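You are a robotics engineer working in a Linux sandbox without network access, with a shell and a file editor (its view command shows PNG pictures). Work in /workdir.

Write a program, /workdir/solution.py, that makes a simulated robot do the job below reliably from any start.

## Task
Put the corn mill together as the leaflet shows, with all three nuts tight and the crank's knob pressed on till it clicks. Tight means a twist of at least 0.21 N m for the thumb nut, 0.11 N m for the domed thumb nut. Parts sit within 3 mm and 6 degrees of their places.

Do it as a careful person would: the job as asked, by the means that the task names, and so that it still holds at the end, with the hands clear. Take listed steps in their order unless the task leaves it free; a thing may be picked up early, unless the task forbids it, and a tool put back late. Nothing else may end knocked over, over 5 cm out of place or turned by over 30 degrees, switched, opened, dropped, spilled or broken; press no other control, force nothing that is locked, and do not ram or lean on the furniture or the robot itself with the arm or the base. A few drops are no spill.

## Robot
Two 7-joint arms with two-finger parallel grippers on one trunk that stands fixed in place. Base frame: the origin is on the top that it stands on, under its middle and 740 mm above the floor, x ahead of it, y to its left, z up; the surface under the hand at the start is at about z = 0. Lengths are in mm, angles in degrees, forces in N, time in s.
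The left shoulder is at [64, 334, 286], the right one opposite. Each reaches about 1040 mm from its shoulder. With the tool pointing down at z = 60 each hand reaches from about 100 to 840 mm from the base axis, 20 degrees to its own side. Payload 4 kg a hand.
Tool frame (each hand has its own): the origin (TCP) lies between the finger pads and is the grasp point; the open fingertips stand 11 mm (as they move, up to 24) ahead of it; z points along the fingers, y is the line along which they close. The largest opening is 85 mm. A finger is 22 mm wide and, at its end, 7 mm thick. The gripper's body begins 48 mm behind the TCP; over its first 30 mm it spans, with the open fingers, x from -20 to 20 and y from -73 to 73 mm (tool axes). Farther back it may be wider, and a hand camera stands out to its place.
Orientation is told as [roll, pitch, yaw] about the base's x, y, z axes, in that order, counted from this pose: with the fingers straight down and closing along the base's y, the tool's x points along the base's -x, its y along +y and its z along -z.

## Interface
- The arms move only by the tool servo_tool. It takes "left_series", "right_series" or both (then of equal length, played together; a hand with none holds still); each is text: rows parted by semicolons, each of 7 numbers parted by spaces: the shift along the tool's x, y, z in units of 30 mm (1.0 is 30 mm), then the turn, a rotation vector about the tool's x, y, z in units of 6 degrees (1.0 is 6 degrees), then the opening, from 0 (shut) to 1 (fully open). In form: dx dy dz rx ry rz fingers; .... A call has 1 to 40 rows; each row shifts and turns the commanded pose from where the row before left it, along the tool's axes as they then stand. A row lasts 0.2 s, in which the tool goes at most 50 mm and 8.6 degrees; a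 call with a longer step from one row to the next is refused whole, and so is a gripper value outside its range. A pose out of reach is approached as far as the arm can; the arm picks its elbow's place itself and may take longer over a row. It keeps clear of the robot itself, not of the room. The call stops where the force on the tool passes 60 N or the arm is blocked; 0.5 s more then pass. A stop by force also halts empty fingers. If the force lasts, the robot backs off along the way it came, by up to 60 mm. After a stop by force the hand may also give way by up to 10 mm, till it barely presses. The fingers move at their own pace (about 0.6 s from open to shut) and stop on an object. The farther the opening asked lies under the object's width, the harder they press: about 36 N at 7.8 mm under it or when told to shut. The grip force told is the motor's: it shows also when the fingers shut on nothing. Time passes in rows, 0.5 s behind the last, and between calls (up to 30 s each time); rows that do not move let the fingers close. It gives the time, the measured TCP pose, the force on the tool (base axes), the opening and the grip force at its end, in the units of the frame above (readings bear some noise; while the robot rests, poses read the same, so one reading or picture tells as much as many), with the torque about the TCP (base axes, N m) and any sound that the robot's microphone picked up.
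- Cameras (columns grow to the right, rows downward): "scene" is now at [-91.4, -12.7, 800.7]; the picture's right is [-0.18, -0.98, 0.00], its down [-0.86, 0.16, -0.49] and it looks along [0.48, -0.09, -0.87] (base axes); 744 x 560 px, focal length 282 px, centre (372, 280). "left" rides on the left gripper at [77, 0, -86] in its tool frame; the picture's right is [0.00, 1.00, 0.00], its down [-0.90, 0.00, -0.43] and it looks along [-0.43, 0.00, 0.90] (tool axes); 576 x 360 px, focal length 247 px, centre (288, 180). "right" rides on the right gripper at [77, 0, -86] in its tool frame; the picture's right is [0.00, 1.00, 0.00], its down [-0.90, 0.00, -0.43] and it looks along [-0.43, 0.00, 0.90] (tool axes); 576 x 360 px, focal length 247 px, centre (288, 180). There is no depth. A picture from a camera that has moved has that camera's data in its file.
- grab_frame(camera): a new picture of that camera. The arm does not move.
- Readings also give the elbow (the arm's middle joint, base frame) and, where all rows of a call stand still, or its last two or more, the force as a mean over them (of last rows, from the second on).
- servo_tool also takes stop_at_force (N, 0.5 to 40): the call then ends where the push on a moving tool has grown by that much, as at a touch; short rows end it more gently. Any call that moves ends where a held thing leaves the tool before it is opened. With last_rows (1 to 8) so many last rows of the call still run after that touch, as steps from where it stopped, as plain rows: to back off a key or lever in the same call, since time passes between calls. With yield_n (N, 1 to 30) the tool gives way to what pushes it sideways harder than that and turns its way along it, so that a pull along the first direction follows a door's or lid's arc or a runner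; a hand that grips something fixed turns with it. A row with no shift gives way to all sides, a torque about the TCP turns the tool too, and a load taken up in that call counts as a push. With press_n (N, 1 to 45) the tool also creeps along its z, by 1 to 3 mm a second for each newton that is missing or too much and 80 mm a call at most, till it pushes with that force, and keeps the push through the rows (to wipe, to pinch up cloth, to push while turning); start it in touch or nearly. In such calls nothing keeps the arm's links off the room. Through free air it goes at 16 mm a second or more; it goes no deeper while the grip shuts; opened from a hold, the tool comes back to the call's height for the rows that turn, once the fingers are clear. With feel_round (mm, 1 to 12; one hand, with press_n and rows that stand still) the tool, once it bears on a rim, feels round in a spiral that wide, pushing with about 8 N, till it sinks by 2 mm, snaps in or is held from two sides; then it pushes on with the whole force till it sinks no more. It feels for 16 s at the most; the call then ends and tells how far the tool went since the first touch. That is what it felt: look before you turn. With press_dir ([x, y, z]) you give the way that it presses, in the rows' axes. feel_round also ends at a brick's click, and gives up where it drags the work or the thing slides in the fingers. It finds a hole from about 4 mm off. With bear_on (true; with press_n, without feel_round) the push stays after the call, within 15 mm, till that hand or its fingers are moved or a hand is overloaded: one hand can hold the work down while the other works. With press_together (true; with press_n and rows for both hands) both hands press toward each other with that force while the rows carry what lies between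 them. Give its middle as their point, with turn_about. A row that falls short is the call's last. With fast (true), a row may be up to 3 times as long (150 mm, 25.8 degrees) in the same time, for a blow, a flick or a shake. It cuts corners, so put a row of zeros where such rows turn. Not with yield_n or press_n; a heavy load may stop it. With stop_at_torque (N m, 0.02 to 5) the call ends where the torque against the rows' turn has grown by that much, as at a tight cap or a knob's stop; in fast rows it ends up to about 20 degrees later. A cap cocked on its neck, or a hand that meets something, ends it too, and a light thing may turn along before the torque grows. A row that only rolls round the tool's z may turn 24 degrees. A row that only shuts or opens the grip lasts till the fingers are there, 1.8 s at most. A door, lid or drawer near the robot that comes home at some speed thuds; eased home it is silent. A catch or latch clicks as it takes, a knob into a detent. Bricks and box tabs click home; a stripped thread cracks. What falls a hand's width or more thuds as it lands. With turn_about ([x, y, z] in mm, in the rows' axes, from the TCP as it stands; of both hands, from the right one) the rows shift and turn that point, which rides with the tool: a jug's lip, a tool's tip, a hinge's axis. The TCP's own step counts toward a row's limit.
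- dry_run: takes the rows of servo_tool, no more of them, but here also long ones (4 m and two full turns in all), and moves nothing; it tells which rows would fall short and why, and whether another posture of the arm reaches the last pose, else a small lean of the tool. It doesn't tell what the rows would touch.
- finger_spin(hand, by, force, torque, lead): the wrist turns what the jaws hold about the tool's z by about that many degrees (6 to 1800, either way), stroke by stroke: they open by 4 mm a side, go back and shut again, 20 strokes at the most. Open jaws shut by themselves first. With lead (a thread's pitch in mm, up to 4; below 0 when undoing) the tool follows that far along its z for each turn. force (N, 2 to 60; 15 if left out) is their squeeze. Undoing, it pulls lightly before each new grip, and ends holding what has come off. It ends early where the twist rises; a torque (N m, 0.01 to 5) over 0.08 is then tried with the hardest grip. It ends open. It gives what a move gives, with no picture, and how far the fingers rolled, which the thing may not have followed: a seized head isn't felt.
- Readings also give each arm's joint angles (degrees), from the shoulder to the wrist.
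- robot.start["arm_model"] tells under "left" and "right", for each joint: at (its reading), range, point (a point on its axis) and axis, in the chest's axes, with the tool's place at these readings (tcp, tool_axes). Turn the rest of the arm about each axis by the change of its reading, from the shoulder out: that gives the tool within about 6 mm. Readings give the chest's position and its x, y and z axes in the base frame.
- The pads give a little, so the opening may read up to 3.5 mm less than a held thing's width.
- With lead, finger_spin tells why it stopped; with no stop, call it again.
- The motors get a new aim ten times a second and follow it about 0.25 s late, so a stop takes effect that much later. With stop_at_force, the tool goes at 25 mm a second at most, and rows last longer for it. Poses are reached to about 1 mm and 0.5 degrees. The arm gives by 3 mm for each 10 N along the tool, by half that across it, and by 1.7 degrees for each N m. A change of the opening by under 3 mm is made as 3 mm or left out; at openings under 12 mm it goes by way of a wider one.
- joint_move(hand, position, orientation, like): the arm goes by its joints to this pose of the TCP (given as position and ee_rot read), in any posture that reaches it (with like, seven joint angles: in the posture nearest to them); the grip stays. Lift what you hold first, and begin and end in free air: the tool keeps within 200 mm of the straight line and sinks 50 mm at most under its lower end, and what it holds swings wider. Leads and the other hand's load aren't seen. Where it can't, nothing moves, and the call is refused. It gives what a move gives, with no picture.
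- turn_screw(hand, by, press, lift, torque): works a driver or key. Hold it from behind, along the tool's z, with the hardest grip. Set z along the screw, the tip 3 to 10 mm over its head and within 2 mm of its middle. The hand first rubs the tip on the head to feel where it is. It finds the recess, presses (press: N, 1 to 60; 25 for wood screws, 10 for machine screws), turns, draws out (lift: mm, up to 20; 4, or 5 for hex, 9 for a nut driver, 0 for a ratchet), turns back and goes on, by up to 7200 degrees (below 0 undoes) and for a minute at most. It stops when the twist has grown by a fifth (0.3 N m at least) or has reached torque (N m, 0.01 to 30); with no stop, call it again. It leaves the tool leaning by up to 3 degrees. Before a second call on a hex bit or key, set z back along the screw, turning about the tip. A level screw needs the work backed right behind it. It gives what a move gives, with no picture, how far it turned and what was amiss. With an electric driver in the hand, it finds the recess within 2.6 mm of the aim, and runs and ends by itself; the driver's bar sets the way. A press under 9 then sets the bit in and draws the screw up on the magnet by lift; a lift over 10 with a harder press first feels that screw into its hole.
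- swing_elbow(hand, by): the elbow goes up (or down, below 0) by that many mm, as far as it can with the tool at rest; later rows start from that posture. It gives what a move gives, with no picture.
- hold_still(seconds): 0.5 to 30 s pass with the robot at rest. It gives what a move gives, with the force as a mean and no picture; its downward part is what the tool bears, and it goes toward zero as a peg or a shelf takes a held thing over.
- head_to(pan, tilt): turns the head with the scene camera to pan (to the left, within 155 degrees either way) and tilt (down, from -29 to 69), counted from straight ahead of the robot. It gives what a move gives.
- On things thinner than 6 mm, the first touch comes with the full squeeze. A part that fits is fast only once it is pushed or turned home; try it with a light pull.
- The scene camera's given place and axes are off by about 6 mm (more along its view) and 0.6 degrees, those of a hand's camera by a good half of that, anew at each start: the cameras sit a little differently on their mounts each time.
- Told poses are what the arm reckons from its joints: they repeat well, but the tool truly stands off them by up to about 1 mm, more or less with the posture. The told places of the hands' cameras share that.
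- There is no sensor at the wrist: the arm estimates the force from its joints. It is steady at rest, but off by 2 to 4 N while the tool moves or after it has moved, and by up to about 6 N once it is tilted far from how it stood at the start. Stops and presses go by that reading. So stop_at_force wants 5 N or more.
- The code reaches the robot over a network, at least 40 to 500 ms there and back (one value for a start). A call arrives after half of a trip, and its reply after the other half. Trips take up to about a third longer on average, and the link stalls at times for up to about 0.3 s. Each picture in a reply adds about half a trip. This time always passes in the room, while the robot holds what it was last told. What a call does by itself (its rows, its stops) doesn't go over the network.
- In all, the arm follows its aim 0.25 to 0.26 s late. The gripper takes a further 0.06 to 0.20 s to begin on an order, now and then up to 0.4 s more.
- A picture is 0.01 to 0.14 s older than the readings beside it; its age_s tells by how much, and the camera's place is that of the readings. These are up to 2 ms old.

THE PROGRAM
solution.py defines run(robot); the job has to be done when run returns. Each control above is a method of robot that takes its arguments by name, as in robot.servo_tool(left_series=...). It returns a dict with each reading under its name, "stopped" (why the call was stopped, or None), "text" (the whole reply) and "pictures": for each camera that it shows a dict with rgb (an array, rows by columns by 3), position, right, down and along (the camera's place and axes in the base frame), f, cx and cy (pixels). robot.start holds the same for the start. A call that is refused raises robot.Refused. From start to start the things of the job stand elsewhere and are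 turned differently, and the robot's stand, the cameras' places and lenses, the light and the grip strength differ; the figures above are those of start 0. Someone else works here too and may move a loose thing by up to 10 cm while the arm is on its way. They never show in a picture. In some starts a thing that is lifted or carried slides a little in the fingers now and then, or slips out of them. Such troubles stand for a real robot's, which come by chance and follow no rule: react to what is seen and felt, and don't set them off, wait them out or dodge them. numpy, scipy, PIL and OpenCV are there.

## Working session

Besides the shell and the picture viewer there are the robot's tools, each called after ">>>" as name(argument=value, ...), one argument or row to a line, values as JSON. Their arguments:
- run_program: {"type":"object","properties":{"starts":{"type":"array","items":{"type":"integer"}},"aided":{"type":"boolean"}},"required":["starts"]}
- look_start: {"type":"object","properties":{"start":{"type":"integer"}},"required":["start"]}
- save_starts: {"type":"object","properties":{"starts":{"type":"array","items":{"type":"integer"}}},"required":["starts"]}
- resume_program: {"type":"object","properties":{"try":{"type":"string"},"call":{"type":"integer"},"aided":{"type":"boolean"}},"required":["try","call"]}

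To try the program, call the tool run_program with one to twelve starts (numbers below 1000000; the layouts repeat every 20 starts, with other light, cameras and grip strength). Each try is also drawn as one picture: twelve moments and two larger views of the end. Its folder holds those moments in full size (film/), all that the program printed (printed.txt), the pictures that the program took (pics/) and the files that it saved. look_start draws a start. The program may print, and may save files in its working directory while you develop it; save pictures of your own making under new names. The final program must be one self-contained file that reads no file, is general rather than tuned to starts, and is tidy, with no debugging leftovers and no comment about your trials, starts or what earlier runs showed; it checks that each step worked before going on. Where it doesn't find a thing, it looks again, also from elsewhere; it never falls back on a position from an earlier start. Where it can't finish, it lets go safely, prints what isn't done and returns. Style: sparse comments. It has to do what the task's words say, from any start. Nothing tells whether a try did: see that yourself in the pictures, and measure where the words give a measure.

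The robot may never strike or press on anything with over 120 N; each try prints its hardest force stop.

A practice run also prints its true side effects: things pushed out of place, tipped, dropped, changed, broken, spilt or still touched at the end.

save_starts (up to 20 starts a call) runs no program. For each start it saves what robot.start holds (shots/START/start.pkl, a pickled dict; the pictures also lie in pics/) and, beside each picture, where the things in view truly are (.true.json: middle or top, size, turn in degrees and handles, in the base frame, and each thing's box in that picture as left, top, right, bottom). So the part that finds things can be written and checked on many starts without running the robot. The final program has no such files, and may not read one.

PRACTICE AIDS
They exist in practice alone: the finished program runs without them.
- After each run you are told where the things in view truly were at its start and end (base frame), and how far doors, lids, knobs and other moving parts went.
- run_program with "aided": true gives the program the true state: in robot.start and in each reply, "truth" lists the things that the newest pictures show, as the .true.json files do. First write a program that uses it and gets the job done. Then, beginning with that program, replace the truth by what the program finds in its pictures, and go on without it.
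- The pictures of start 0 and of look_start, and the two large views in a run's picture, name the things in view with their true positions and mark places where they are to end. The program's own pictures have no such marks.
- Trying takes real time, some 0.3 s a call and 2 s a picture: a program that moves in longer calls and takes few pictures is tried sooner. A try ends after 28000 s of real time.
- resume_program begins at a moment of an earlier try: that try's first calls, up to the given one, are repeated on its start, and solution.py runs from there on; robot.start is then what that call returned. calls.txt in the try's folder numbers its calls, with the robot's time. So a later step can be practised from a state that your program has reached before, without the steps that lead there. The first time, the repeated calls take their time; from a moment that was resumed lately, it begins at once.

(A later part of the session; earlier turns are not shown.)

```bash
cd /workdir && cat src/k_job.py; 
```

```text
# ---------------------------------------------------------------- handling parts

LANE = Box((-52, 52), (-208, -55), (0, 60))  # what the drawer needs in front of the case


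class Hands:
    """Takes parts, carries them and puts them down."""

    def __init__(self, robot):
        self.room = Room()
        self.arms = [Arm(robot, name, self.room) for name in ('left', 'right')]
        self.scout = Scout(self.room)
        self.case = self.room.the(CASE)

    def reach_for(self, thing, plan):
        """Brings the open fingers round the thing."""
        arm, plan.arm.grip = plan.arm, plan.grip
        note('reach for', thing.name, arm.name, plan.grip.tilt, plan.cost)
        arm.travel(raised(thing.T @ plan.hold, HOVER), [thing.T @ plan.hold])
        arm.fingers(plan.grip.wide)
        view = self.room.look(arm)
        score = self.scout.confirm(thing, view)
        if thing.base is None and thing not in self.scout.examined:
            self.scout.cross_check(thing, view, score)
        tool = thing.T @ plan.hold
        over = thing.hull[:, 2].max() + 8 - (apply(tool, plan.grip.hand[:, :3])[:, 2] - plan.grip.hand[:, 3]).min()
        arm.go(raised(tool, min(over, HOVER)), step=15)
        self.scout.confirm(thing, self.room.look(arm))
        self.scout.glance(view)
        tool = thing.T @ plan.hold
        arm.go(raised(tool, min(over, HOVER)))
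        arm.go(tool, step=4, stop_at_force=12)

    def take(self, thing, plan):
        arm = plan.arm
        self.reach_for(thing, plan)
        arm.fingers(0)
        note('gripped', arm.gap, plan.grip.width, arm.squeeze, arm.force)
        if not -3 < arm.gap - plan.grip.width < 2.2:
            arm.fingers(plan.grip.wide)
            thing.root.lost = True
            thing.ride_on(None)
            thing.lost = True
            raise Trouble(f'the fingers missed the {thing.name}')
        thing.ride_on(arm)
        thing.own = shift(y=inverse(plan.hold)[1, 3] - thing.own[1, 3]) @ thing.own
        arm.load, tool = thing, arm.aim
        arm.go(raised(tool, 30), step=10)
        arm.go(raised(tool, HOVER), step=25)

    def let_go(self, arm, base, seat, up):
        thing, arm.load = arm.load, None
        note('let go', thing.name, (inverse(base.T @ seat if base else seat) @ thing.T)[:3, 3], arm.force)
        thing.base, thing.own = base, seat
        arm.fingers(arm.grip.wide - 4)
        arm.go(raised(arm.aim, 20), step=8)
        arm.go(raised(arm.aim, up - 20), step=25)

    def free_places(self, thing, rests):
        """Poses in which the thing could rest out of the way, the handiest first."""
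        room, cells = self.room, self.scout.cells
        space = np.minimum.reduce([room.edge_distance(cells) - 20, room.fixed_distance(cells) - 50]
                                  + [other.distance(cells) - other.hull[:, 2].max() / 4 for other in room.things
                                     if other is not thing and other.base not in self.arms])
        if not self.case.lost:
            space = np.minimum(space, LANE.distance(apply(inverse(self.case.T), cells)) - 10)
        space -= thing.model.radius
        reach = np.array([np.linalg.norm((cells - arm.chain.shoulder)[:, :2], axis=1) for arm in self.arms])
        cost = np.linalg.norm(cells - thing.centre, axis=1) / 10 + np.maximum(70 - space, 0) + np.abs(reach - 460).mean(0) / 4
        cost += np.maximum(150 - cells[:, 0], 0) / 3
        cost[space < 15] = np.inf
        places = []
        while len(places) < 8 and cost.min() < np.inf:
            places.append(cells[cost.argmin()])
            cost[np.linalg.norm(cells - places[-1], axis=1) < 80] = np.inf
        return [T for rest in rests for place in places for T in restings(thing.model, place, rest)]

    def set_down(self, arm, places):
        """Puts the load on the table, in the first of these poses that the arm manages."""
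        thing = arm.load
        for place in places:
            cost, spin = best_spin(arm, thing, place, inverse(thing.own), arm.grip.hand, HOVER, least=0)
            if cost < np.inf:
                arm.travel(raised(place @ spin @ inverse(thing.own), HOVER))
                fit_in_hand(thing, self.room.look(arm))
                tool = place @ spin @ inverse(thing.own)
                arm.go(raised(tool, 35), step=15)
                if not arm.line(raised(tool, 10), step=4, stop_at_force=10):
                    arm.line(raised(tool, -3), step=1.5, stop_at_force=5)
                self.let_go(arm, None, shift(*(thing.T - place)[:2, 3]) @ place, HOVER)
                if place[2, 2] < 0.99:  # it may have rolled or toppled
                    thing.lost = True
                    self.scout.search()
                if thing.lost:
                    raise Trouble(f'the {thing.name} has got away')
                return
        raise NoPlan(f'there is no place for the {thing.name}')

    def set_aside(self, thing, suits=lambda: True, righting=False):
        """Moves a loose thing to a free place that suits, if need be as it lies; tells whether there was a way."""
        start, takes = thing.T, list(ways_to_take(thing, self.arms, GRIPS[thing.model] + SPARE_GRIPS[thing.model]))
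        places = self.free_places(thing, rests_up_to(thing)[:-1 if righting else None])
        for i, place in enumerate(places if takes else ()):
            plan = plan_move(takes, thing, place, HOVER)
            thing.T = place
            suitable = plan and suits()
            thing.T = start
            if suitable:
                note('set aside', thing.name, place[:3, 3], place[2, :3])
                self.take(thing, plan)
                self.set_down(plan.arm, places[i:] + places[:i])
                return True
        return False

    def prepare(self, thing, goal, top, arms, choice):
        """A plan to bring the thing to the goal; where there is none, it or its neighbours are moved first."""
        def plan(ignore=()):
            return plan_move(ways_to_take(thing, arms, choice, ignore), thing, goal, top, ignore)

        def any_takes(ignore=()):
            return ways_to_take(thing, self.arms, GRIPS[thing.model] + SPARE_GRIPS[thing.model], ignore)

        def can_be_righted():
            takes = list(any_takes())
            return any(plan_move(takes, thing, T, HOVER) for rest in rests_up_to(thing)[:-1]
                       for T in restings(thing.model, thing.centre, rest))

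        def make_room(hindered, *poses):
            hand = np.vstack([apply(T @ hindered.hold, hindered.grip.hand[:, :3]) for T in poses])
            return any(self.set_aside(other) for other in sorted(others, key=lambda other: other.distance(hand).min())[:2])
        for _ in range(6):
            direct = plan()
            if direct:
                return direct
            others = [other for other in self.room.loose if other is not thing]
            hindered = plan(others)
            if hindered and make_room(hindered, thing.T, goal):
                continue
            if thing.base:
                break
            tipped = len(rests_up_to(thing)) > 1
            if self.set_aside(thing, plan) or tipped and (self.set_aside(thing, righting=True)
                                                          or self.set_aside(thing, can_be_righted)):
                continue
            hindered = next(any_takes(others), None)
            if not (hindered and make_room(hindered, thing.T)):
                break
        raise NoPlan(f'no grip suits the {thing.name}')

    def head_room(self, goal, entry):
        """From how high the load comes down: it arrives above all of the mill."""
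        mill = max(thing.hull[:, 2].max() for thing in self.room.things if thing.root is self.case)
        return max(entry + 30, mill + 15 - goal[2, 3])

    def aim(self, arm, base, seat):
        """Looks at the load and at where it goes; gives the tool's pose that has the load on its seat."""
        view = self.room.look(arm)
        fit_in_hand(arm.load, view)
        self.scout.confirm(base, view)
        return base.T @ seat @ inverse(arm.load.own)

    def line_up(self, arm, base, seat, entry):
        """Brings the load to just above its way in; gives the tool's pose that has it on the seat."""
        load, top = arm.load, self.head_room(base.T @ seat, entry)
        cost, spin = best_spin(arm, load, base.T @ seat, inverse(load.own), arm.grip.hand, top, least=0)
        if cost == np.inf:
            raise NoPlan(f'the {load.name} cannot be put on in this grip')
        tool = base.T @ seat @ spin @ inverse(load.own)
        arm.travel(raised(tool, top), [tool])
        for _ in range(2):
            tool = self.aim(arm, base, seat @ spin)
            if strain(arm, tool, entry + 4, arm.grip.hand, [load], -1) == np.inf:
                raise Trouble(f'the {load.name} sits askew in the fingers')
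            arm.go(raised(tool, entry + 4), step=12, stop_at_force=15)
        return tool

    def sink(self, arm, tool):
        """Lowers the tool to this pose, feeling for the way in at each rim; tells how far it stays short."""
        def short():
            return arm.T[2, 3] - tool[2, 3]
        for _ in range(4):
            start = short()
            heights = np.r_[np.arange(start, start - 8, -2), np.arange(start - 8, 6, -4), np.arange(6, -2.1, -2)]
            arm.play([raised(tool, h) for h in np.unique(heights[(heights < start) & (heights > -2.1)])[::-1]], stop_at_force=7)
            note('sink', arm.reply['stopped'], arm.T[:3, 3] - tool[:3, 3], arm.force)
            if short() < 2:
                break
            stuck = short()
            if arm.load.model is CRANK and stuck < 15:
                self.feel_for_square(arm)
            if short() > stuck - 1.5:
                arm.press(8, [arm.aim] * 5, feel_round=5)
            note('feel', arm.T[:3, 3] - tool[:3, 3], arm.force)
            tool = shift(*(arm.T - tool)[:2, 3]) @ tool
            if not 2 < short() < stuck - 1.5:
                break
        arm.press(8, [arm.aim] * 6)
        note('press', arm.T[:3, 3] - tool[:3, 3], arm.force)
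        return short()

    def feel_for_square(self, arm):
        """Turns the crank to and fro on the spindle, so that it drops onto the square."""
        hub, start = arm.load.T[:3, 3], arm.T[2, 3]
        for side in 1, -1:
            angles = side * np.r_[np.arange(3, 50, 3), np.arange(48, -1, -4)]
            arm.press(5, [shift(*hub) @ turn(Z, angle) @ shift(*-hub) @ arm.aim for angle in angles])
            if arm.T[2, 3] < start - 1.5:
                break

    def insert(self, arm, base, seat, entry):
        """Lowers the load onto its seat, and keeps hold of it."""
        short = self.sink(arm, self.line_up(arm, base, seat, entry))
        if short > 3.5:
            fit_in_hand(arm.load, self.room.look(arm))
            short = (arm.load.T - base.T @ seat)[2, 3]
        if short > 3.5:
            raise Trouble(f'the {arm.load.name} stays {short:.0f} mm above its seat')

    def feel_top(self, arm, thing):
        """Comes down on the thing with shut fingers; tells how far above its top they touch."""
        top = apply(thing.T, Z * thing.model.hull[:, 2].max())
        tool = tool_pose(top, heading(-arm.T[:3, 0])) @ shift(z=-fingertip(0))
        arm.go(raised(arm.aim, (tool - arm.aim)[2, 3] + 20), step=10)
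        arm.fingers(0)
        arm.go(raised(tool, 20))
        arm.line(raised(tool, -8), step=2, stop_at_force=5)
        arm.press(5, [arm.aim] * 4)
        note('top', thing.name, (arm.T - tool)[:3, 3], arm.force)
        return (arm.T - tool)[2, 3]

    def put_back(self, arm):
        if arm.load.model is SPINDLE and abs(arm.grip.tilt) < 40 and not self.room.the(HOLDER).lost:
            self.insert(arm, self.room.the(HOLDER), IN_HOLDER, 21)
            self.let_go(arm, self.room.the(HOLDER), IN_HOLDER, HOVER)
        else:
            self.set_down(arm, self.free_places(arm.load, RESTS[arm.load.model]))

    def withdraw(self):
        """Takes both hands straight up and away from what they were at."""
        for arm in sorted(self.arms, key=lambda arm: arm.busy):
            arm.aim = arm.T
            if arm.load is None and arm.squeeze > 5:
                arm.fingers(arm.gap + 14)
            if arm.busy:
                arm.twin.park(arm.body(arm.q))
            hand, near = arm.spheres(), self.room.things
            points = apply(arm.T, hand[:, :3])
            tops = [thing.hull[:, 2].max() for thing in near if thing is not arm.load
                    and np.linalg.norm((thing.centre - arm.T[:3, 3])[:2]) < thing.model.radius + 100 and thing.model is not LEAFLET]
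            rise = max(tops + [80]) + 25 - (points[:, 2] - hand[:, 3]).min()
            while rise > 0 and arm.chain.posture(raised(arm.T, rise)) is None:
                rise -= 15
            if rise > 0:
                arm.line(raised(arm.T, rise), step=5, stop_at_force=20)
            arm.busy = False
```

```bash
cd /workdir && cat src/l_steps.py; cat dev/harness.py dev/run_dev.py dev/build.py
```

```text
# ---------------------------------------------------------------- the job

class Step:
    """A part, its seat on the case, and how far above the seat its way in begins. Nuts have a thread and a torque."""

    def __init__(self, model, x, y, z, entry, pitch=None, torque=None):
        self.model, self.seat, self.entry, self.pitch, self.torque = model, shift(x, y, z), entry, pitch, torque


STEPS = (Step(DRAWER, 0, -21.3, 12, 20), Step(RING_BURR, 0, 0, 74, 8), Step(SPINDLE, 0, 0, 61, 21),
         Step(CONE_BURR, 0, 0, 84, 130), Step(HOPPER, 0, 0, 93, 120),
         Step(SLEEVE, POST_X, 0, 74, 103), Step(SLEEVE, -POST_X, 0, 74, 103),
         Step(BRIDGE, 0, 0, 150, 63), Step(BUSH, 0, 0, 150, 63),
         Step(THUMB_NUT, POST_X, 0, 162, 15, 1.25, 0.32), Step(THUMB_NUT, -POST_X, 0, 162, 15, 1.25, 0.32),
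         Step(SETTING_RING, 0, 0, 174, 39), Step(CRANK, 0, 0, 190, 23),
         Step(DOMED_NUT, 0, 0, 203, 10, 1.0, 0.18), Step(KNOB, PIN_X, 0, 201, 21))
TURNS = 6  # from where a nut takes hold to its seat
LOOSE_SAG, TIGHT_SAG = 7.0, 2.5  # of the crank, before and after its nut is on
ON_PIN = shift(PIN_X, 0, 11)


class Job(Hands):
    def part_for(self, step):
        """The part that is on its seat already, else the one in a hand, else a loose one."""
        parts = [thing for thing in self.room.things if thing.model is step.model]
        seated = [thing for thing in parts if thing.root is self.case]
        here = [thing for thing in seated if step.model in (DRAWER, KNOB)
                or np.linalg.norm((thing.T - self.case.T @ step.seat)[:2, 3]) < 30]
        free = sorted((thing for thing in parts if thing not in seated), key=lambda thing: thing.base not in self.arms)
        if self.case.lost or not here + free:
            raise Trouble(f'the {(CASE if self.case.lost else step.model).name} is not to be found')
        return (here + free)[0]

    def fetch(self, thing, seat, entry, arms=None, choice=None):
        """Gives the arm that then holds the thing."""
        arms, choice = arms or self.arms, choice or GRIPS[thing.model]
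        if thing.base in self.arms and (thing.base not in arms or thing.base.grip not in choice):
            self.put_back(thing.base)
        if thing.base not in self.arms:
            goal = self.case.T @ seat
            self.take(thing, self.prepare(thing, goal, self.head_room(goal, entry), arms, choice))
        return thing.base

    def put_on(self, step, thing, seat=None):
        seat = step.seat if seat is None else seat
        if thing.base is not self.case:
            arm = self.fetch(thing, seat, step.entry)
            self.insert(arm, self.case, seat, step.entry)
            self.let_go(arm, self.case, seat, max(step.entry + 30, 80))

    def slide_in(self, step, drawer):
        if drawer.base is not self.case:
            if drawer.base is None:
                self.clear_lane(drawer)
            self.feed(drawer, step)
        self.push_home(drawer, step.seat)

    def clear_lane(self, drawer):
        for _ in range(6):
            others = [thing for thing in self.room.loose if thing is not drawer
                      and LANE.distance(apply(inverse(self.case.T), thing.hull)).min() < 3]
            if not others:
                return
            if not any(self.set_aside(thing) for thing in others):
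                break
        raise NoPlan('the way of the drawer cannot be cleared')

    def feed(self, drawer, step):
        """Slides the drawer in as far as the fingers allow."""
        out = shift(0, -114, 2.5) @ step.seat
        arm = self.fetch(drawer, out, step.entry)
        arm.go(self.line_up(arm, self.case, out, step.entry), step=4, stop_at_force=10)
        tool = self.aim(arm, self.case, out)
        across, inward = self.case.T[:3, 0], self.case.T[:3, 1]
        for side, up in (0, 0), (0, 1.5), (0, -2), (1.5, 0), (-1.5, 0):
            mouth = shift(*side * across + up * Z) @ tool
            arm.go(mouth)
            if not arm.line(shift(*inward * 22) @ mouth, step=2.5, stop_at_force=6):
                break
        else:
            arm.line(tool)
            raise Trouble('the drawer does not enter')
        arm.line(shift(*inward * 84) @ raised(tool, -1), step=4, stop_at_force=8)
        left = (inverse(self.case.T @ step.seat) @ drawer.T)[1, 3]
        if left < -45:
            arm.line(tool, step=10)
            raise Trouble('the drawer jams')
        self.let_go(arm, self.case, shift(y=left) @ step.seat, 80)

    def drawer_gap(self, drawer, seat, view):
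        """How far the drawer stands out."""
        self.scout.confirm(self.case, view)
        score, gap = fit_along(drawer, view, self.room.things, lambda y: shift(y=-y) @ seat, np.arange(-1, 60, 1.5))
        note('drawer', gap, score)
        return gap

    def push_home(self, drawer, seat):
        """Pushes the drawer by its knob, with the fingers shut."""
        pushes = [Grip(stabbing((0, -84, 23), 8, yaw, tilt), 0, tilt).T for yaw in (90, -90) for tilt in (0, 15, -15)]
        cost, arm, push = min(((sum(strain(arm, self.case.T @ T @ push, 90, hand_spheres(0), [drawer]) for T in (drawer.own, seat))
                                + 10 * abs(push[1, 2]), arm, push) for arm in self.arms for push in pushes), key=first)
        if cost == np.inf:
            raise NoPlan('the drawer is out of reach')
        arm.travel(raised(drawer.T @ push, 90), [drawer.T @ push])
        arm.fingers(60)
        gap = self.drawer_gap(drawer, seat, self.room.look(arm))
        start, inward = drawer.T @ push, self.case.T[:3, 1]
        arm.fingers(0)
        arm.go(raised(start, 90), raised(start, 30), step=20)
        arm.go(start, step=4, stop_at_force=10)
        arm.line(shift(*inward * max(gap - 2, 0)) @ start, step=4, stop_at_force=12)
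        arm.line(shift(*inward * (gap + 13)) @ start, step=1.5, stop_at_force=5)
        note('pushed', arm.reply['stopped'], (arm.T - start)[:3, 3] @ inward - gap, arm.force)
        arm.go(shift(*inward * -10) @ arm.aim, step=5)
        arm.go(raised(arm.aim, 90), step=25)
        arm.fingers(60)
        if self.drawer_gap(drawer, seat, self.room.look(arm)) > 2:
            raise Trouble('the drawer is not home')
        drawer.own = seat

    def hang_crank(self, step, crank):
        """The crank goes on as in the leaflet, unless no hand could then hold it for its nut."""
        costs = {0: 0, 180: 25, 90: 50, 270: 50}
        yaw = min(costs, key=lambda yaw: costs[yaw] + plan_fork(self.arms, crank, self.case.T @ hanging(yaw, 0)).cost)
        note('crank yaw', yaw)
        self.put_on(step, crank, hanging(yaw, 0))
        crank.own = hanging(heading(crank.own[:, 0]), LOOSE_SAG)

    def screw_on(self, step, nut, arms=None, prepare=lambda: None):
        arms, thread = arms or self.arms, TURNS * step.pitch
        if nut.base is self.case:
            prepare()
            plan = plan_from_above(nut, arms)
            self.reach_for(nut, plan)
            arm = plan.arm
        else:
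            start = raised(step.seat, thread)
            arm = self.fetch(nut, start, step.entry - thread, arms, upright_grips(nut.model))
            prepare()
            self.insert(arm, self.case, start, step.entry - thread)
            arm.load, nut.base, nut.own = None, self.case, start
        self.tighten(arm, nut, step)
        arm.fingers(arm.grip.wide)
        high = self.feel_top(arm, nut)
        arm.go(raised(arm.aim, 60), step=15)
        if abs(high) > 3:
            nut.own = raised(step.seat, max(high, 0))
            raise Trouble(f'the {nut.name} is {high:.0f} mm off its seat')

    def tighten(self, arm, nut, step):
        """Spins the nut down, setting the fingers on it anew after each spell."""
        left = (nut.own - step.seat)[2, 3]
        end = np.r_[arm.T[:2, 3], (step.seat @ arm.grip.T)[2, 3]]
        for _ in range(7):
            reply = arm.call('finger_spin', hand=arm.name, by=1800, lead=step.pitch, torque=step.torque)
            arm.aim, arm.opening = arm.T, arm.gap / FULL_GAP
            left = max(left - reply['fingers rolled'] / 360 * step.pitch, 0)
            nut.own = raised(step.seat, left)
            note('spin', left, arm.T[:3, 3] - end, arm.gap, arm.force, arm.torque)
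            if 10 < arm.gap < arm.grip.width:
                nut.ride_on(None)
                nut.lost = True
                raise Trouble(f'the {nut.name} has come off')
            if 'torque asked for' in (reply['stopped'] or ''):
                nut.own = step.seat
                return
            arm.fingers(arm.grip.width + 9)
            arm.go(tool_pose(end + left * Z, heading(-arm.T[:, 0])), step=2)
        raise Trouble(f'the {nut.name} does not get tight')

    def lock_crank(self, step, nut):
        """Screws on the domed nut. One hand forks the crank's end, or the spindle would turn along."""
        crank = self.room.the(CRANK)
        self.scout.spot_crank()
        yaw = heading(crank.own[:, 0])
        fork = plan_fork(self.arms, crank, self.case.T @ hanging(yaw, 0))
        if fork.arm is None:
            raise NoPlan('no hand can hold the crank')
        note('fork', fork.arm.name, fork.cost, fork.grip.tilt)
        self.screw_on(step, nut, [fork.arm.twin], lambda: self.hold_crank(fork, hanging(yaw, 0) @ fork.hold))
        fork.arm.fingers(38)
        crank.own = hanging(yaw - 2, TIGHT_SAG)  # the nut has taken it along through the fork's play
        self.withdraw()

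    def hold_crank(self, fork, hold):
        arm = fork.arm
        arm.travel(raised(self.case.T @ hold, 60), [self.case.T @ hold])
        arm.fingers(40)
        arm.go(self.case.T @ hold, step=4, stop_at_force=10)
        arm.fingers(0)
        note('forked', arm.gap)
        if not 12 < arm.gap < 32:
            raise Trouble('the fingers missed the crank')
        arm.fingers(25)
        arm.busy = True

    def press_on(self, step, knob):
        crank = self.room.the(CRANK)
        if knob.base is not crank:
            self.scout.spot_crank()
            seat = shift(*apply(crank.own @ ON_PIN, Z * step.entry) - Z * step.entry)
            arm = self.fetch(knob, seat, step.entry, choice=upright_grips(KNOB))
            self.find_pin(arm, self.line_up(arm, self.case, seat, step.entry), step.entry)
            crank.own = hanging(heading((inverse(self.case.T) @ knob.T)[:, 3]), TIGHT_SAG)
            self.let_go(arm, crank, ON_PIN, 60)
        plan = plan_from_above(knob, self.arms)
        arm = plan.arm
        arm.travel(raised(knob.T @ plan.hold, 60))
        if self.feel_top(arm, knob) < -10:
            knob.ride_on(None)
            knob.lost = True
            raise Trouble('the knob is not on its pin')
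        for push in range(10, 45, 6):  # the pin leans outward under the push
            arm.press(push, [shift(*crank.T[:2, 0] * min(k / 5, 1)) @ arm.aim for k in range(1, 10)])
            note('press knob', push, (arm.T - knob.T)[:3, 3], arm.force)
            if 'snap' in self.room.sounds or 'click' in self.room.sounds:
                arm.go(raised(arm.aim, 60), step=6)
                return
        raise Trouble('the knob does not click')

    def find_pin(self, arm, tool, entry):
        """Lowers the knob onto its pin. It hops about to find it, as the crank would swing away from a rub."""
        self.room.sounds = ''
        for spot in np.vstack([[0, 0], circle(2.2, 0, 2.3)[:, :2], circle(4.2, 0, 2.6)[:, :2]]):
            there = shift(*spot) @ tool
            arm.go(raised(arm.aim, (tool - arm.aim)[2, 3] + entry + 4), raised(there, entry + 4), step=5)
            stopped = arm.line(raised(there, -9), step=2, stop_at_force=6)
            if stopped and (arm.T - tool)[2, 3] > 11:
                arm.press(6, [arm.aim] * 4)
            note('pin', spot, stopped, (arm.T - there)[:3, 3], arm.force)
            if not stopped:
                break
            if (arm.T - tool)[2, 3] < 11:
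                return
        raise Trouble('the knob does not find its pin')

    def do(self, step):
        """Does one step, with more tries if it goes wrong."""
        actions = {DRAWER: self.slide_in, THUMB_NUT: self.screw_on, CRANK: self.hang_crank, DOMED_NUT: self.lock_crank,
                   KNOB: self.press_on}
        self.weigh(None)
        for attempt in range(12):
            try:
                if attempt:
                    self.withdraw()
                self.scout.catch_up([CASE, step.model] + [HOLDER] * (step.model is SPINDLE))
                for arm in self.arms:
                    if arm.load and (arm.load.model is not step.model or attempt % 2 == 0):
                        self.put_back(arm)
                actions.get(step.model, self.put_on)(step, self.part_for(step))
                return True
            except Trouble as trouble:
                print(f'{step.model.name}: {trouble}')
                note('TROUBLE', str(trouble))
                self.weigh(trouble)
        return False

    def weigh(self, trouble):
        """Holds the trouble against the pose last made for; where no pose is left, all get a new chance."""
        if trouble is None or isinstance(trouble, NoPlan):
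            for arm in self.arms:
                arm.setbacks = []
        elif self.room.errand:
            arm, T = self.room.errand
            arm.setbacks += [T] * (4 if isinstance(trouble, NoWay) else 1)
        self.room.errand = None

    def leave(self):
        """Puts down what is held and draws the arms in."""
        for _ in range(3 if self.scout.surveyed else 0):
            with contextlib.suppress(Trouble):
                self.withdraw()
                for arm in self.arms:
                    if arm.load:
                        self.put_back(arm)
                for arm in self.arms:
                    arm.park()
                return


def run(robot):
    job, steps = Job(robot), list(STEPS)
    try:
        while steps and job.do(steps[0]):
            del steps[0]
    finally:
        job.leave()
        print(f'Not fitted: {", ".join(step.model.name for step in steps)}.' if steps else 'The mill is put together.')

import pickle, base64, traceback, time, io
np.set_printoptions(precision=2, suppress=True, linewidth=170)
LOG, JOB = [], []
NOTES = open('notes.txt', 'w') if __name__ != '__main__' else None
def note(*a):
    print('[%d %.0fs]' % (len(LOG) + BASE, next((e['reply']['time'] for e in LOG[::-1] if 'time' in e['reply']), 0)), *[round(float(x), 2) if isinstance(x, (float, np.floating)) else x[:70] if isinstance(x, str) and x.startswith('stopped') else x for x in a], file=NOTES, flush=True)
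def pack(r):
    return dict(r, pictures={k: dict(p, rgb=cv2.imencode('.png', p['rgb'])[1]) for k, p in (r.get('pictures') or {}).items()})
class Tap:
    def __init__(self, robot, start):
        self._r, self.start, self.Refused = robot, start, robot.Refused
    def __getattr__(self, name):
        def f(**k):
            t0, st = time.time(), JOB and state_of(JOB[0], -1)
            try: r = getattr(self._r, name)(**k)
            except self.Refused as e:
                note('REFUSED', name, str(e)[:300], {a: np.round(b) for a, b in k.items() if a in ('position', 'like')}, JOB and [a.q.round() for a in JOB[0].arms]); REFUSED.append(len(LOG)); raise
            LOG.append(dict(tool=name, args=k, reply=pack(r), state=st, wall=(t0, time.time())))
            if SINK: pickle.dump(LOG[-1], SINK); SINK.flush(); LOG[-1] = dict(reply={k: r[k] for k in ('time', 'truth') if k in r})
            extra = [l for l in r.get('text', '').split('\n') if not l.startswith(('time', 'left_', 'right_', 'chest', 'head', 'left j', 'right j')) and 'by as much as was asked' not in l]
            if extra and name != 'grab_frame': note('   >>', name, ' | '.join(extra)[:500])
            return r
        return f
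REFUSED, SINK = [], open('calls.pkl', 'wb') if __name__ != '__main__' else None
def state_of(job, step):
    th = job.room.inventory
    def base(t): return None if t.base is None else th.index(t.base) if t.base in th else t.base.name
    def grip(a): return next(((m.name, (G + SPARE_GRIPS[m]).index(a.grip)) for m, G in GRIPS.items() if a.grip in G + SPARE_GRIPS[m]), None)
    return dict(step=step, call=len(LOG) + BASE, table=job.room.table, floor=job.room.floor, things=[(t.name, t.own, base(t), t.lost) for t in th],
                arms=[(a.camera, a.aim, a.opening, grip(a), a.busy) for a in job.arms])
def restore(job, st, now):
    room = job.room
    models = {m.name: m for m in globals().values() if isinstance(m, Model)}
    room.table, room.floor = st['table'], st.get('floor', 100.)
    if room.table is not None:
        cells = apply(room.table, list(itertools.product(range(-385, 386, 22), range(-583, 584, 22), [10])))
        job.scout.cells = cells[room.fixed_distance(cells) > 10]
    room.inventory = [Thing(models[n], T, None, bool(lost and lost[0])) for n, T, b, *lost in st['things']]
    for t, (n, T, b, *_) in zip(room.inventory, st['things']):
        if b is not None: t.base = room.inventory[b] if isinstance(b, int) else job.arms[b == 'right']
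        if t.model is CASE: job.case = t
    for a, (c, aim, o, *more) in zip(job.arms, st['arms']):
        if 'left_position' in now: a.read(now)
        a.camera, a.aim, a.opening = c, aim, o
        a.load = next((t for t in room.inventory if t.base is a), None)
        if more: a.grip, a.busy = more[0] and ((GRIPS[models[more[0][0]]] + SPARE_GRIPS[models[more[0][0]]]) * 3)[more[0][1]], more[1]

def run(robot):
    first_ = STATE['start'] if STATE else robot.start
    tap, states = Tap(robot, first_), []
    def save(): pickle.dump(dict(start=first_, now=robot.start, states=states, state=STATE), open('log.pkl', 'wb'))
    try:
        job = Job(tap); JOB.append(job)
        if STATE: restore(job, STATE, robot.start); job.scout.surveyed = True
        for i, step in enumerate(STEPS):
            if (STATE['step'] if STATE else 0) <= i and i in LAST:
                job.arms[0].call('hold_still', seconds=0.5)
                states.append(state_of(job, i)); note('=== step', i); save()
                if not job.do(step): print('FAILED', i); note('FAILED', i); break
        job.arms[0].call('hold_still', seconds=0.5)
        states.append(state_of(job, max(LAST) + 1)); note('=== end')
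        job.leave(); job.room.look(); print('end')
    except Exception:
        note(traceback.format_exc()[-1500:]); print(traceback.format_exc()[-150:])
    finally:
        save()
"""build.py runner last [run step]"""
import sys,glob,pickle,base64,zlib,numpy as np
s=''.join(open(f).read() for f in sorted(glob.glob('/workdir/src/*.py')))+open('/workdir/dev/harness.py').read()
s+='LAST = %s\n'%sys.argv[2]
if len(sys.argv)>3:
    d=pickle.load(open(f'/workdir/runs/{sys.argv[3]}/log.pkl','rb'))
    st=dict([x for x in d['states'] if x['step']==int(sys.argv[4])][-1]); st['start']={k:v for k,v in d['start'].items() if k not in('truth','text')}
    st['start']['pictures']={k:dict(p,rgb=p['rgb'] if k=='scene' else p['rgb']*0) for k,p in st['start']['pictures'].items()}
    s+='import zlib\nSTATE = pickle.loads(zlib.decompress(base64.b64decode(%r)))\nBASE = STATE["call"]\n'%base64.b64encode(zlib.compress(pickle.dumps(st)))
    print('resume at call',st['call'],glob.glob(f'/workdir/runs/{sys.argv[3]}*'))
else: s+='STATE, BASE = None, 0\n'
s+=open(f'/workdir/dev/run_{sys.argv[1]}.py').read()
open('/workdir/solution.py','w').write(s); compile(s,'s','exec')
```

```bash
cd /workdir && cat dev/logs.py dev/data.py dev/dry.py dev/dry_rest.py dev/run_drop.py; cat /tmp/t_search.py
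```

```text
exec(open('/workdir/dev/data.py').read())
exec(open('/workdir/dev/harness.py').read()); BASE=0
import os
def load_calls(dir,d):
    if 'log' in d: return d['log']
    log=[]
    with open(dir+'/calls.pkl','rb') as f:
        while True:
            try: log.append(pickle.load(f))
            except (EOFError,pickle.UnpicklingError): return log
class Run:
    def __init__(self,name):
        self.dir=sorted(glob.glob(f'/workdir/runs/{name}*'))[0]
        self.d=pickle.load(open(self.dir+'/log.pkl','rb')); self.log=load_calls(self.dir,self.d)
        self.base=self.d['state']['call'] if self.d.get('state') else 0
        r=Fake(); r.start=self.d['start']; self.job=Job(r); self.room=self.job.room
    def looks(self): return [i+1+self.base for i,e in enumerate(self.log) if e['tool']=='grab_frame']
    def state(self,call,after=False):
        i=call-1-self.base; e=self.log[i]
        now=next((x['reply'] for x in self.log[i::-1] if 'left_position' in x['reply']),self.d['now'])
        st=(self.log[min(i+1,len(self.log)-1)] if after else e).get('state') or [s for s in self.d['states'] if s['call']<=call or s is self.d['states'][0]][-1]
        restore(self.job,st,now); self.truth=e['reply'].get('truth') or []
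        return e
    def at(self,call,after=False):
        """restores the state before the given grab_frame call (or after its fits); gives its view"""
        e=self.state(call,after)
        name=e['args']['camera']; arm={a.name:a for a in self.job.arms}.get(name)
        p=e['reply']['pictures'][name]
        if p['rgb'].ndim<3: p=dict(p,rgb=cv2.imdecode(p['rgb'],1))
        return self.room.view(p,arm)
    def thing(self,name,k=0): return [t for t in self.room.inventory if t.name==name][k]
exec(open('/workdir/dev/lib.py').read())
NAMES={'corn mill case':'CASE','meal drawer':'DRAWER','ring burr':'RING_BURR','spindle':'SPINDLE','cone burr':'CONE_BURR','hopper':'HOPPER','sleeve':'SLEEVE','bridge':'BRIDGE','brass bush':'BUSH','thumb nut':'THUMB_NUT','setting ring':'SETTING_RING','crank':'CRANK','domed thumb nut':'DOMED_NUT','crank knob':'KNOB','leaflet':'LEAFLET'}
def true_pose(t):
    n=t['name']; c=np.array(t['centre'],float)
    T=shift(c[0],c[1],0)@turn(Z,t['yaw'])
    if n=='spindle': T=raised(T,8)
    if n=='crank': T=T@shift(-40)
    if n=='crank knob': T=shift(*c)@turn(Z,t['yaw'])@turn(Y,-t['tilt'])@shift(z=-22.5)
    return T
class Fake: pass
NOM=shift(77,0,-86)@turn(Y,-25.5)@turn(Z,90)
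def load_run(name):
    d=pickle.load(open(f'/workdir/runs/{name}/log.pkl','rb'))
    r=Fake(); r.start=d['start']; room=Room(d['table']); arms=[Arm(r,n,room) for n in ('left','right')]
    views=[]; truth={}
    for e in [dict(truth=d['start'].get('truth'))]+d['log']:
        for t in e['truth'] or []:
            if t['name'] in NAMES: truth.setdefault((t['name'],round(t['centre'][0]),round(t['centre'][1])),t)
    for e in d['log']:
        for i,a in enumerate(arms):
            a.q=e['q'][i]; a.gap=e['gap'][i] if isinstance(e.get('gap'),list) else 85.3
        arm={'left':arms[0],'right':arms[1]}.get(e['hand'])
        if arm: arm.T=e['T']; arm.camera=NOM
        v=room.view(e['pic'],arm); v.told=v.T; v.tag=e.get('tag',''); v.tool=e['T']; v.hand=e['hand']; views.append(v)
    things=[]
    for t in truth.values():
        if any(o.t['name']==t['name'] and np.linalg.norm(np.array(o.t['centre'])-t['centre'])<10 for o in things): continue
        th=Thing(globals()[NAMES[t['name']]],true_pose(t)); th.t=t; things.append(th)
        if t['name']=='spindle':
            h=Thing(HOLDER,raised(th.T,-8)); h.t=dict(t,name='holder'); things.append(h)
    return room,views,things
def overlay(view,outlines,box=None,size=480,gamma=.75):
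    px=np.vstack([o.pixels() for o in outlines]) if outlines else np.array([[0,0],view.size])
    lo,hi=(px.min(0)-8,px.max(0)+8) if box is None else map(np.array,box)
    c=(lo+hi)/2; k=size/(hi-lo).max(); sg=-1 if view.T[2,1]>0 else 1
    M=np.array([[sg*k,0,size/2-sg*k*c[0]],[0,sg*k,size/2-sg*k*c[1]]])
    im=cv2.warpAffine((255*(view.rgb/255)**gamma).astype('u1'),M,(size,size),flags=cv2.INTER_CUBIC)
    for o in outlines:
        for p in o.pixels()@M[:,:2].T+M[:,2]: cv2.circle(im,tuple(np.rint(p*16).astype(int)),16,(0,255,255),-1,cv2.LINE_AA,4)
    return im
def label(im,t): cv2.putText(im,t,(3,14),0,.45,(255,255,0)); return im
sys.path.insert(0,'/workdir/dev'); from grid import tile
def seek_o(o,R=8,step=1.):
    g=np.array([(x,y,0) for x in np.arange(-R,R+.1,step) for y in np.arange(-R,R+.1,step)])
    s=o.rough_scores(o.thing.T,g); o.thing.T=shift(*g[s.argmax()])@o.thing.T
def load_cal(run):
    room,views,things=load_run(run)
    for a in room.arms:
        vs=[v for v in views if v.arm is a]
        if vs: calibrate(a,vs[:2])
        for v in vs: v.T=v.tool@a.camera
    return room,views,things
"""Runs the whole job on a kinematic stand-in with perfect vision: python dev/dry.py layouts..."""
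exec(open('/workdir/dev/fake.py').read())
import traceback
LAY=pickle.load(open('/workdir/dev/layouts.pkl','rb'))
OUT=[]
def note(*a):
    if a[0] in('set aside','TROUBLE','fork','crank yaw'): OUT.append('<%s>'%' '.join(str(np.round(x,1)) if not isinstance(x,str) else x for x in a if not (isinstance(x,np.ndarray) and abs(x).max()>2)))
    if a[0]=='reach for': OUT.append('%s:%s%d/%d'%(a[1][:5],a[2][0],a[3],a[4]))
def fit_in_hand(load,view): return .7
def fit_along(thing,view,others,place,values):
    if thing.model is DRAWER:
        thing.n=getattr(thing,'n',0)+1
        v=0 if thing.n%2==0 else -(thing.own[1,3]+21.3)
    else: v=0
    thing.own=place(v); return .7,v
Scout.confirm=lambda *a,**k:None
Scout.glance=Scout.cross_check=lambda *a,**k:None
def search(self):
    for t in self.room.inventory:
        if t.own is not None: t.lost=False
Scout.search=search
Room.look=lambda *a,**k:None
Scout.spot_crank_=Scout.spot_crank
def spot(self):
    case=self.room.the(CASE); seen=[]; Room.look=lambda *a:seen.append(1) or 1
    self.look_closely(apply(case.T, circle(PIN_X, 200, 30)[:, :3]), 240, 0, 180, 15); Room.look=lambda *a,**k:None
    if not seen: OUT.append('<NO VIEW>')
Scout.spot_crank=spot
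class Dry(Sim):
    calls=0; travel=0; width=0
    def joint_move(self,hand,position,orientation,like):
        self.calls+=1; self.travel+=np.abs(np.array(like)-self.now[hand+'_joint angles']).max(); return Sim.joint_move(self,hand,position,orientation,like)
    def servo_tool(self,**k):
        if 'press_n' in k: return dict(self.reply(),heard='snap')
        r=Sim.servo_tool(self,**k)
        for n in('left','right'):
            if self.now[n+'_joint angles'] is None: raise RuntimeError('out of reach')
            if self.now[n+'_finger_gap']==0: self.now[n+'_finger_gap']=self.width.get(n,0)
        return self.reply()
    spins=0
    def finger_spin(self,**k):
        self.spins+=1; self.now[k['hand']+'_finger_gap']=38
        return dict(self.reply(),**{'fingers rolled':1080},stopped=None if self.spins%2 else 'torque asked for')
def make(s):
    sim=Dry(s); sim.width={}; job=Job(sim); room=job.room
    room.table=find_table(View(sim.start['pictures']['scene'])); room.floor=100.
    cells=apply(room.table,list(itertools.product(range(-385,386,22),range(-583,584,22),[10]))); job.scout.cells=cells[room.fixed_distance(cells)>10]
    for t in LAY[s]:
        m=globals()[NAMES[t['name']]]; T=true_pose(t)
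        if m is SPINDLE: m,T=HOLDER,raised(T,-8)
        th=next(x for x in room.inventory if x.model is m and x.lost); th.own,th.lost=T,False
    lf=room.the(LEAFLET); lf.own=find_leaflet(View(sim.start['pictures']['scene']),room); lf.lost=False
    reach=job.reach_for
    def reach_for(thing,plan): sim.width[plan.arm.name]=plan.grip.width; reach(thing,plan)
    job.reach_for=reach_for
    hold,feel,pin=job.hold_crank,job.feel_top,job.find_pin
    def hold_crank(fork,h): sim.width[fork.arm.name]=22; hold(fork,h)
    def find_pin(*a):
        with contextlib.suppress(Trouble): pin(*a)
    job.hold_crank,job.feel_top,job.find_pin,job.scout.surveyed=hold_crank,lambda *a:feel(*a)*0,find_pin,True
    return sim,job
if __name__=='__main__':
  for s in map(int,sys.argv[1:]):
    sim,job=make(s); OUT.clear(); t0=time.time()
    miss=[t.name for t in job.room.inventory if t.lost]
    job.scout.catch_up=lambda n:None
    try:
        for a in job.arms: a.park()
        for step in STEPS:
            if step.model.name in miss: continue
            if not job.do(step): OUT.append('FAILED'); break
        job.leave()
    except Exception: OUT.append(traceback.format_exc()[-900:])
    print(s,miss,'%.0fs'%(time.time()-t0),sim.calls,int(sim.travel),' '.join(OUT),flush=True)
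"""Each part in each of its rests, on the kinematic stand-in: python dev/dry_rest.py layouts..."""
exec(open('/workdir/dev/dry.py').read().split("if __name__")[0])
only=[a.replace('_',' ') for a in sys.argv[1:] if not a.isdigit()]
for s in [int(a) for a in sys.argv[1:] if a.isdigit()]:
    rnd=np.random.default_rng(s)
    for k,step in enumerate(STEPS):
        if k in (6,10) or only and step.model.name not in only: continue
        for rest in RESTS[step.model][step.model is not SPINDLE:]:
            sim,job=make(s); OUT.clear(); t0=time.time(); job.scout.catch_up=lambda n:None
            for a in job.arms: a.park()
            try:
                for st in STEPS[:k]:
                    with contextlib.suppress(Trouble):
                        th=job.part_for(st); th.base,th.own=job.case,st.seat if st.model is not CRANK else hanging(180*(s==15),3)
                th=job.part_for(step); c=th.centre+(step.model is SPINDLE)*np.array([0,90,0]); th.base=None
                for n in range(200):
                    th.own=shift(*(c[:2]+rnd.normal(0,5+n,2)))@turn(Z,rnd.uniform(0,360))@top_view(step.model,rest)[0]
                    if min(o.distance(th.hull).min() for o in job.room.things if o is not th)>3 and job.room.edge_distance(th.hull).min()>5 and job.room.fixed_distance(th.hull).min()>5: break
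                where=th.centre.round()
                print=lambda *a:None
                ok=job.do(step)
            except Exception: ok=False; OUT.append(traceback.format_exc()[-500:])
            finally: print=__builtins__.print
            print(s,'OK ' if ok else 'FAIL',step.model.name,rest,where[:2],'%.0fs'%(time.time()-t0),' '.join(OUT)[:330],flush=True)

TRUE_NAMES={'CASE':'corn mill case','DRAWER':'meal drawer','BUSH':'brass bush','DOMED_NUT':'domed thumb nut','KNOB':'crank knob'}
def true_name(m): return next((v for k,v in TRUE_NAMES.items() if globals()[k] is m), m.name)
def compare(th):
    for e in LOG[::-1][:30]:
        c=[t for t in e['reply'].get('truth') or [] if t['name']==true_name(th.model)]
        if c:
            t=min(c,key=lambda t:np.linalg.norm(np.array(t['centre'])-th.centre)); h=th.hull
            return note('COMPARE',th.name,'lost' if th.lost else 'found','belief',(h.min(0)+h.max(0))/2,th.T[2,:3],'truth',t['centre'],t['tilt'],t['yaw'],t['foot_top_z'])
    note('COMPARE',th.name,'lost' if th.lost else 'found','no truth')
def run(robot):
    tap, states = Tap(robot, robot.start), []
    def save(): pickle.dump(dict(start=robot.start, now=robot.start, states=states, state=None), open('log.pkl', 'wb'))
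    rnd=np.random.default_rng(int(abs(sum(robot.start['left_position'])+sum(robot.start['right_position']))*10)+SEED)
    job = Job(tap); JOB.append(job); room=job.room
    search, take, due = job.scout.search, job.take, set()
    def search_():
        wanted=[t for t in room.inventory if t.lost and t.own is not None]
        views=search()
        for t in wanted: compare(t)
        return views
    def take_(thing, plan):
        take(thing, plan)
        if thing.model not in due: return
        due.discard(thing.model); arm=plan.arm
        places=job.free_places(thing,[(0,0)])
        for n in range(600):
            phi=rnd.uniform(*((110,150) if n<300 and rnd_high else (70,110)))
            a=rnd.uniform(0,2*np.pi)
            T=turn(Z,rnd.uniform(0,360))@turn([np.cos(a),np.sin(a),0],phi)@shift(*-thing.model.middle)
            h=rnd.uniform(40,80+n%300/2)
            T=shift(*places[rnd.integers(len(places))%(3*len(places)//8+1)][:2,3],h-apply(T,thing.model.hull)[:,2].min())@T
            tool=T@inverse(thing.own); q=arm.chain.posture(tool); hand=hand_spheres(FULL_GAP)
            if q is None or tool[2,2]>0.3 or arm.chain.slack(q)<8 or room.clearance(arm,q,np.vstack([hand,arm.spheres()]),other=False)[0]<25 or (apply(tool,hand[:,:3])[:,2]-hand[:,3]).min()<30: continue
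            try: arm.travel(tool)
            except NoWay: continue
            note('DROP',thing.name,phi,h,T[:3,3])
            arm.load=None; thing.ride_on(None); thing.lost=True
            arm.fingers(FULL_GAP); arm.call('hold_still',seconds=1)
            arm.line(shift(*-tool[:3,2]*60)@tool); arm.setbacks=[]; room.errand=None
            raise Trouble('dropped on purpose')
    job.scout.search, job.take = search_, take_
    def stand_up(model):
        for attempt in range(5):
            try:
                if attempt: job.withdraw()
                job.scout.catch_up([model])
                for arm in job.arms:
                    if arm.load: job.put_back(arm)
                th=room.the(model)
                if th.lost: return note('RESULT',model.name,'lost')
                if model in due:
                    plans=sorted(ways_to_take(th,job.arms,GRIPS[model]),key=lambda p:p.cost-abs(p.grip.tilt)/2)
                    if not plans: return note('RESULT',model.name,'no take')
                    job.take(th,plans[0]); job.put_back(plans[0].arm); return note('RESULT',model.name,'not dropped')
                ups=GRIPS[model] if model in (DRAWER,CRANK) else upright_grips(model)
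                k=[s.model for s in STEPS].index(model); seat=hanging(0,0) if model is CRANK else STEPS[k].seat
                job.prepare(th,job.case.T@seat,60,job.arms,ups)
                if th.T[2,2]>.99:
                    job.scout.examine(th); compare(th)
                return note('RESULT',model.name,'done')
            except Trouble as t:
                note('TROUBLE',str(t)); job.weigh(t)
                if isinstance(t,NoPlan): break
        note('RESULT',model.name,'failed')
    try:
        job.arms[0].call('hold_still', seconds=0.5); states.append(state_of(job,0)); save()
        job.scout.catch_up([CASE])
        late=[CRANK]+list(rnd.choice([THUMB_NUT,DOMED_NUT,KNOB,SETTING_RING],2,replace=False))
        early=list(rnd.choice([DRAWER,RING_BURR,SPINDLE,CONE_BURR,HOPPER,SLEEVE,BRIDGE,BUSH],5,replace=False))
        note('plan',[m.name for m in late+early])
        for m in late:
            note('=== stand up',m.name); due.add(m); rnd_high=rnd.random()<.6; job.weigh(None); stand_up(m); due.clear(); job.withdraw()
        due.update(early)
        for i,step in enumerate(STEPS[:9]):
            if not due: break
            rnd_high=rnd.random()<.6
            job.arms[0].call('hold_still', seconds=0.5); states.append(state_of(job,i)); note('=== step',i); save()
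            dropped=step.model in due; ok=job.do(step)
            if dropped or not ok: note('RESULT',step.model.name,'fitted' if ok else 'failed')
            if not ok and i in (1,2,5,6,7): break
        job.leave(); room.look(); print('end')
    except Exception:
        note(traceback.format_exc()[-1500:]); print(traceback.format_exc()[-150:])
    finally:
        save()
SEED=0
exec(open('/workdir/dev/slides.py').read().split("if __name__")[0])
def note(*a): print(*[round(float(x),2) if isinstance(x,(float,np.floating)) else x for x in a])
for name,model,calls in (('015_start5',BUSH,(247,251,253,264,266)),('015_start7',SPINDLE,(153,155,157,160)),('015_start2',DRAWER,(71,72,73,76,78))):
    R=Run(name); calls=[c for c in calls if c in R.looks()]; views=[R.at(c) for c in calls]; R.state(calls[0]); sc=R.job.scout
    sc.cells=R.job.scout.cells
    it=iter([views[:2]]+[[]]*9); sc.sweep=lambda *a: next(it)
    more=iter(views[2:]); sc.look_closely=lambda *a: next(more,None)
    t0=time.time(); sc.search(); th=R.room.the(model); print(name,th.lost,th.centre,th.T[2,:3],sc.examined and 'examined',R.room.floor,time.time()-t0)
    if th.base is None and not th.lost:
        try: sc.cross_check(th,views[-1],sc.confirm(th,views[-1]))
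        except Trouble as t: print(t)
```

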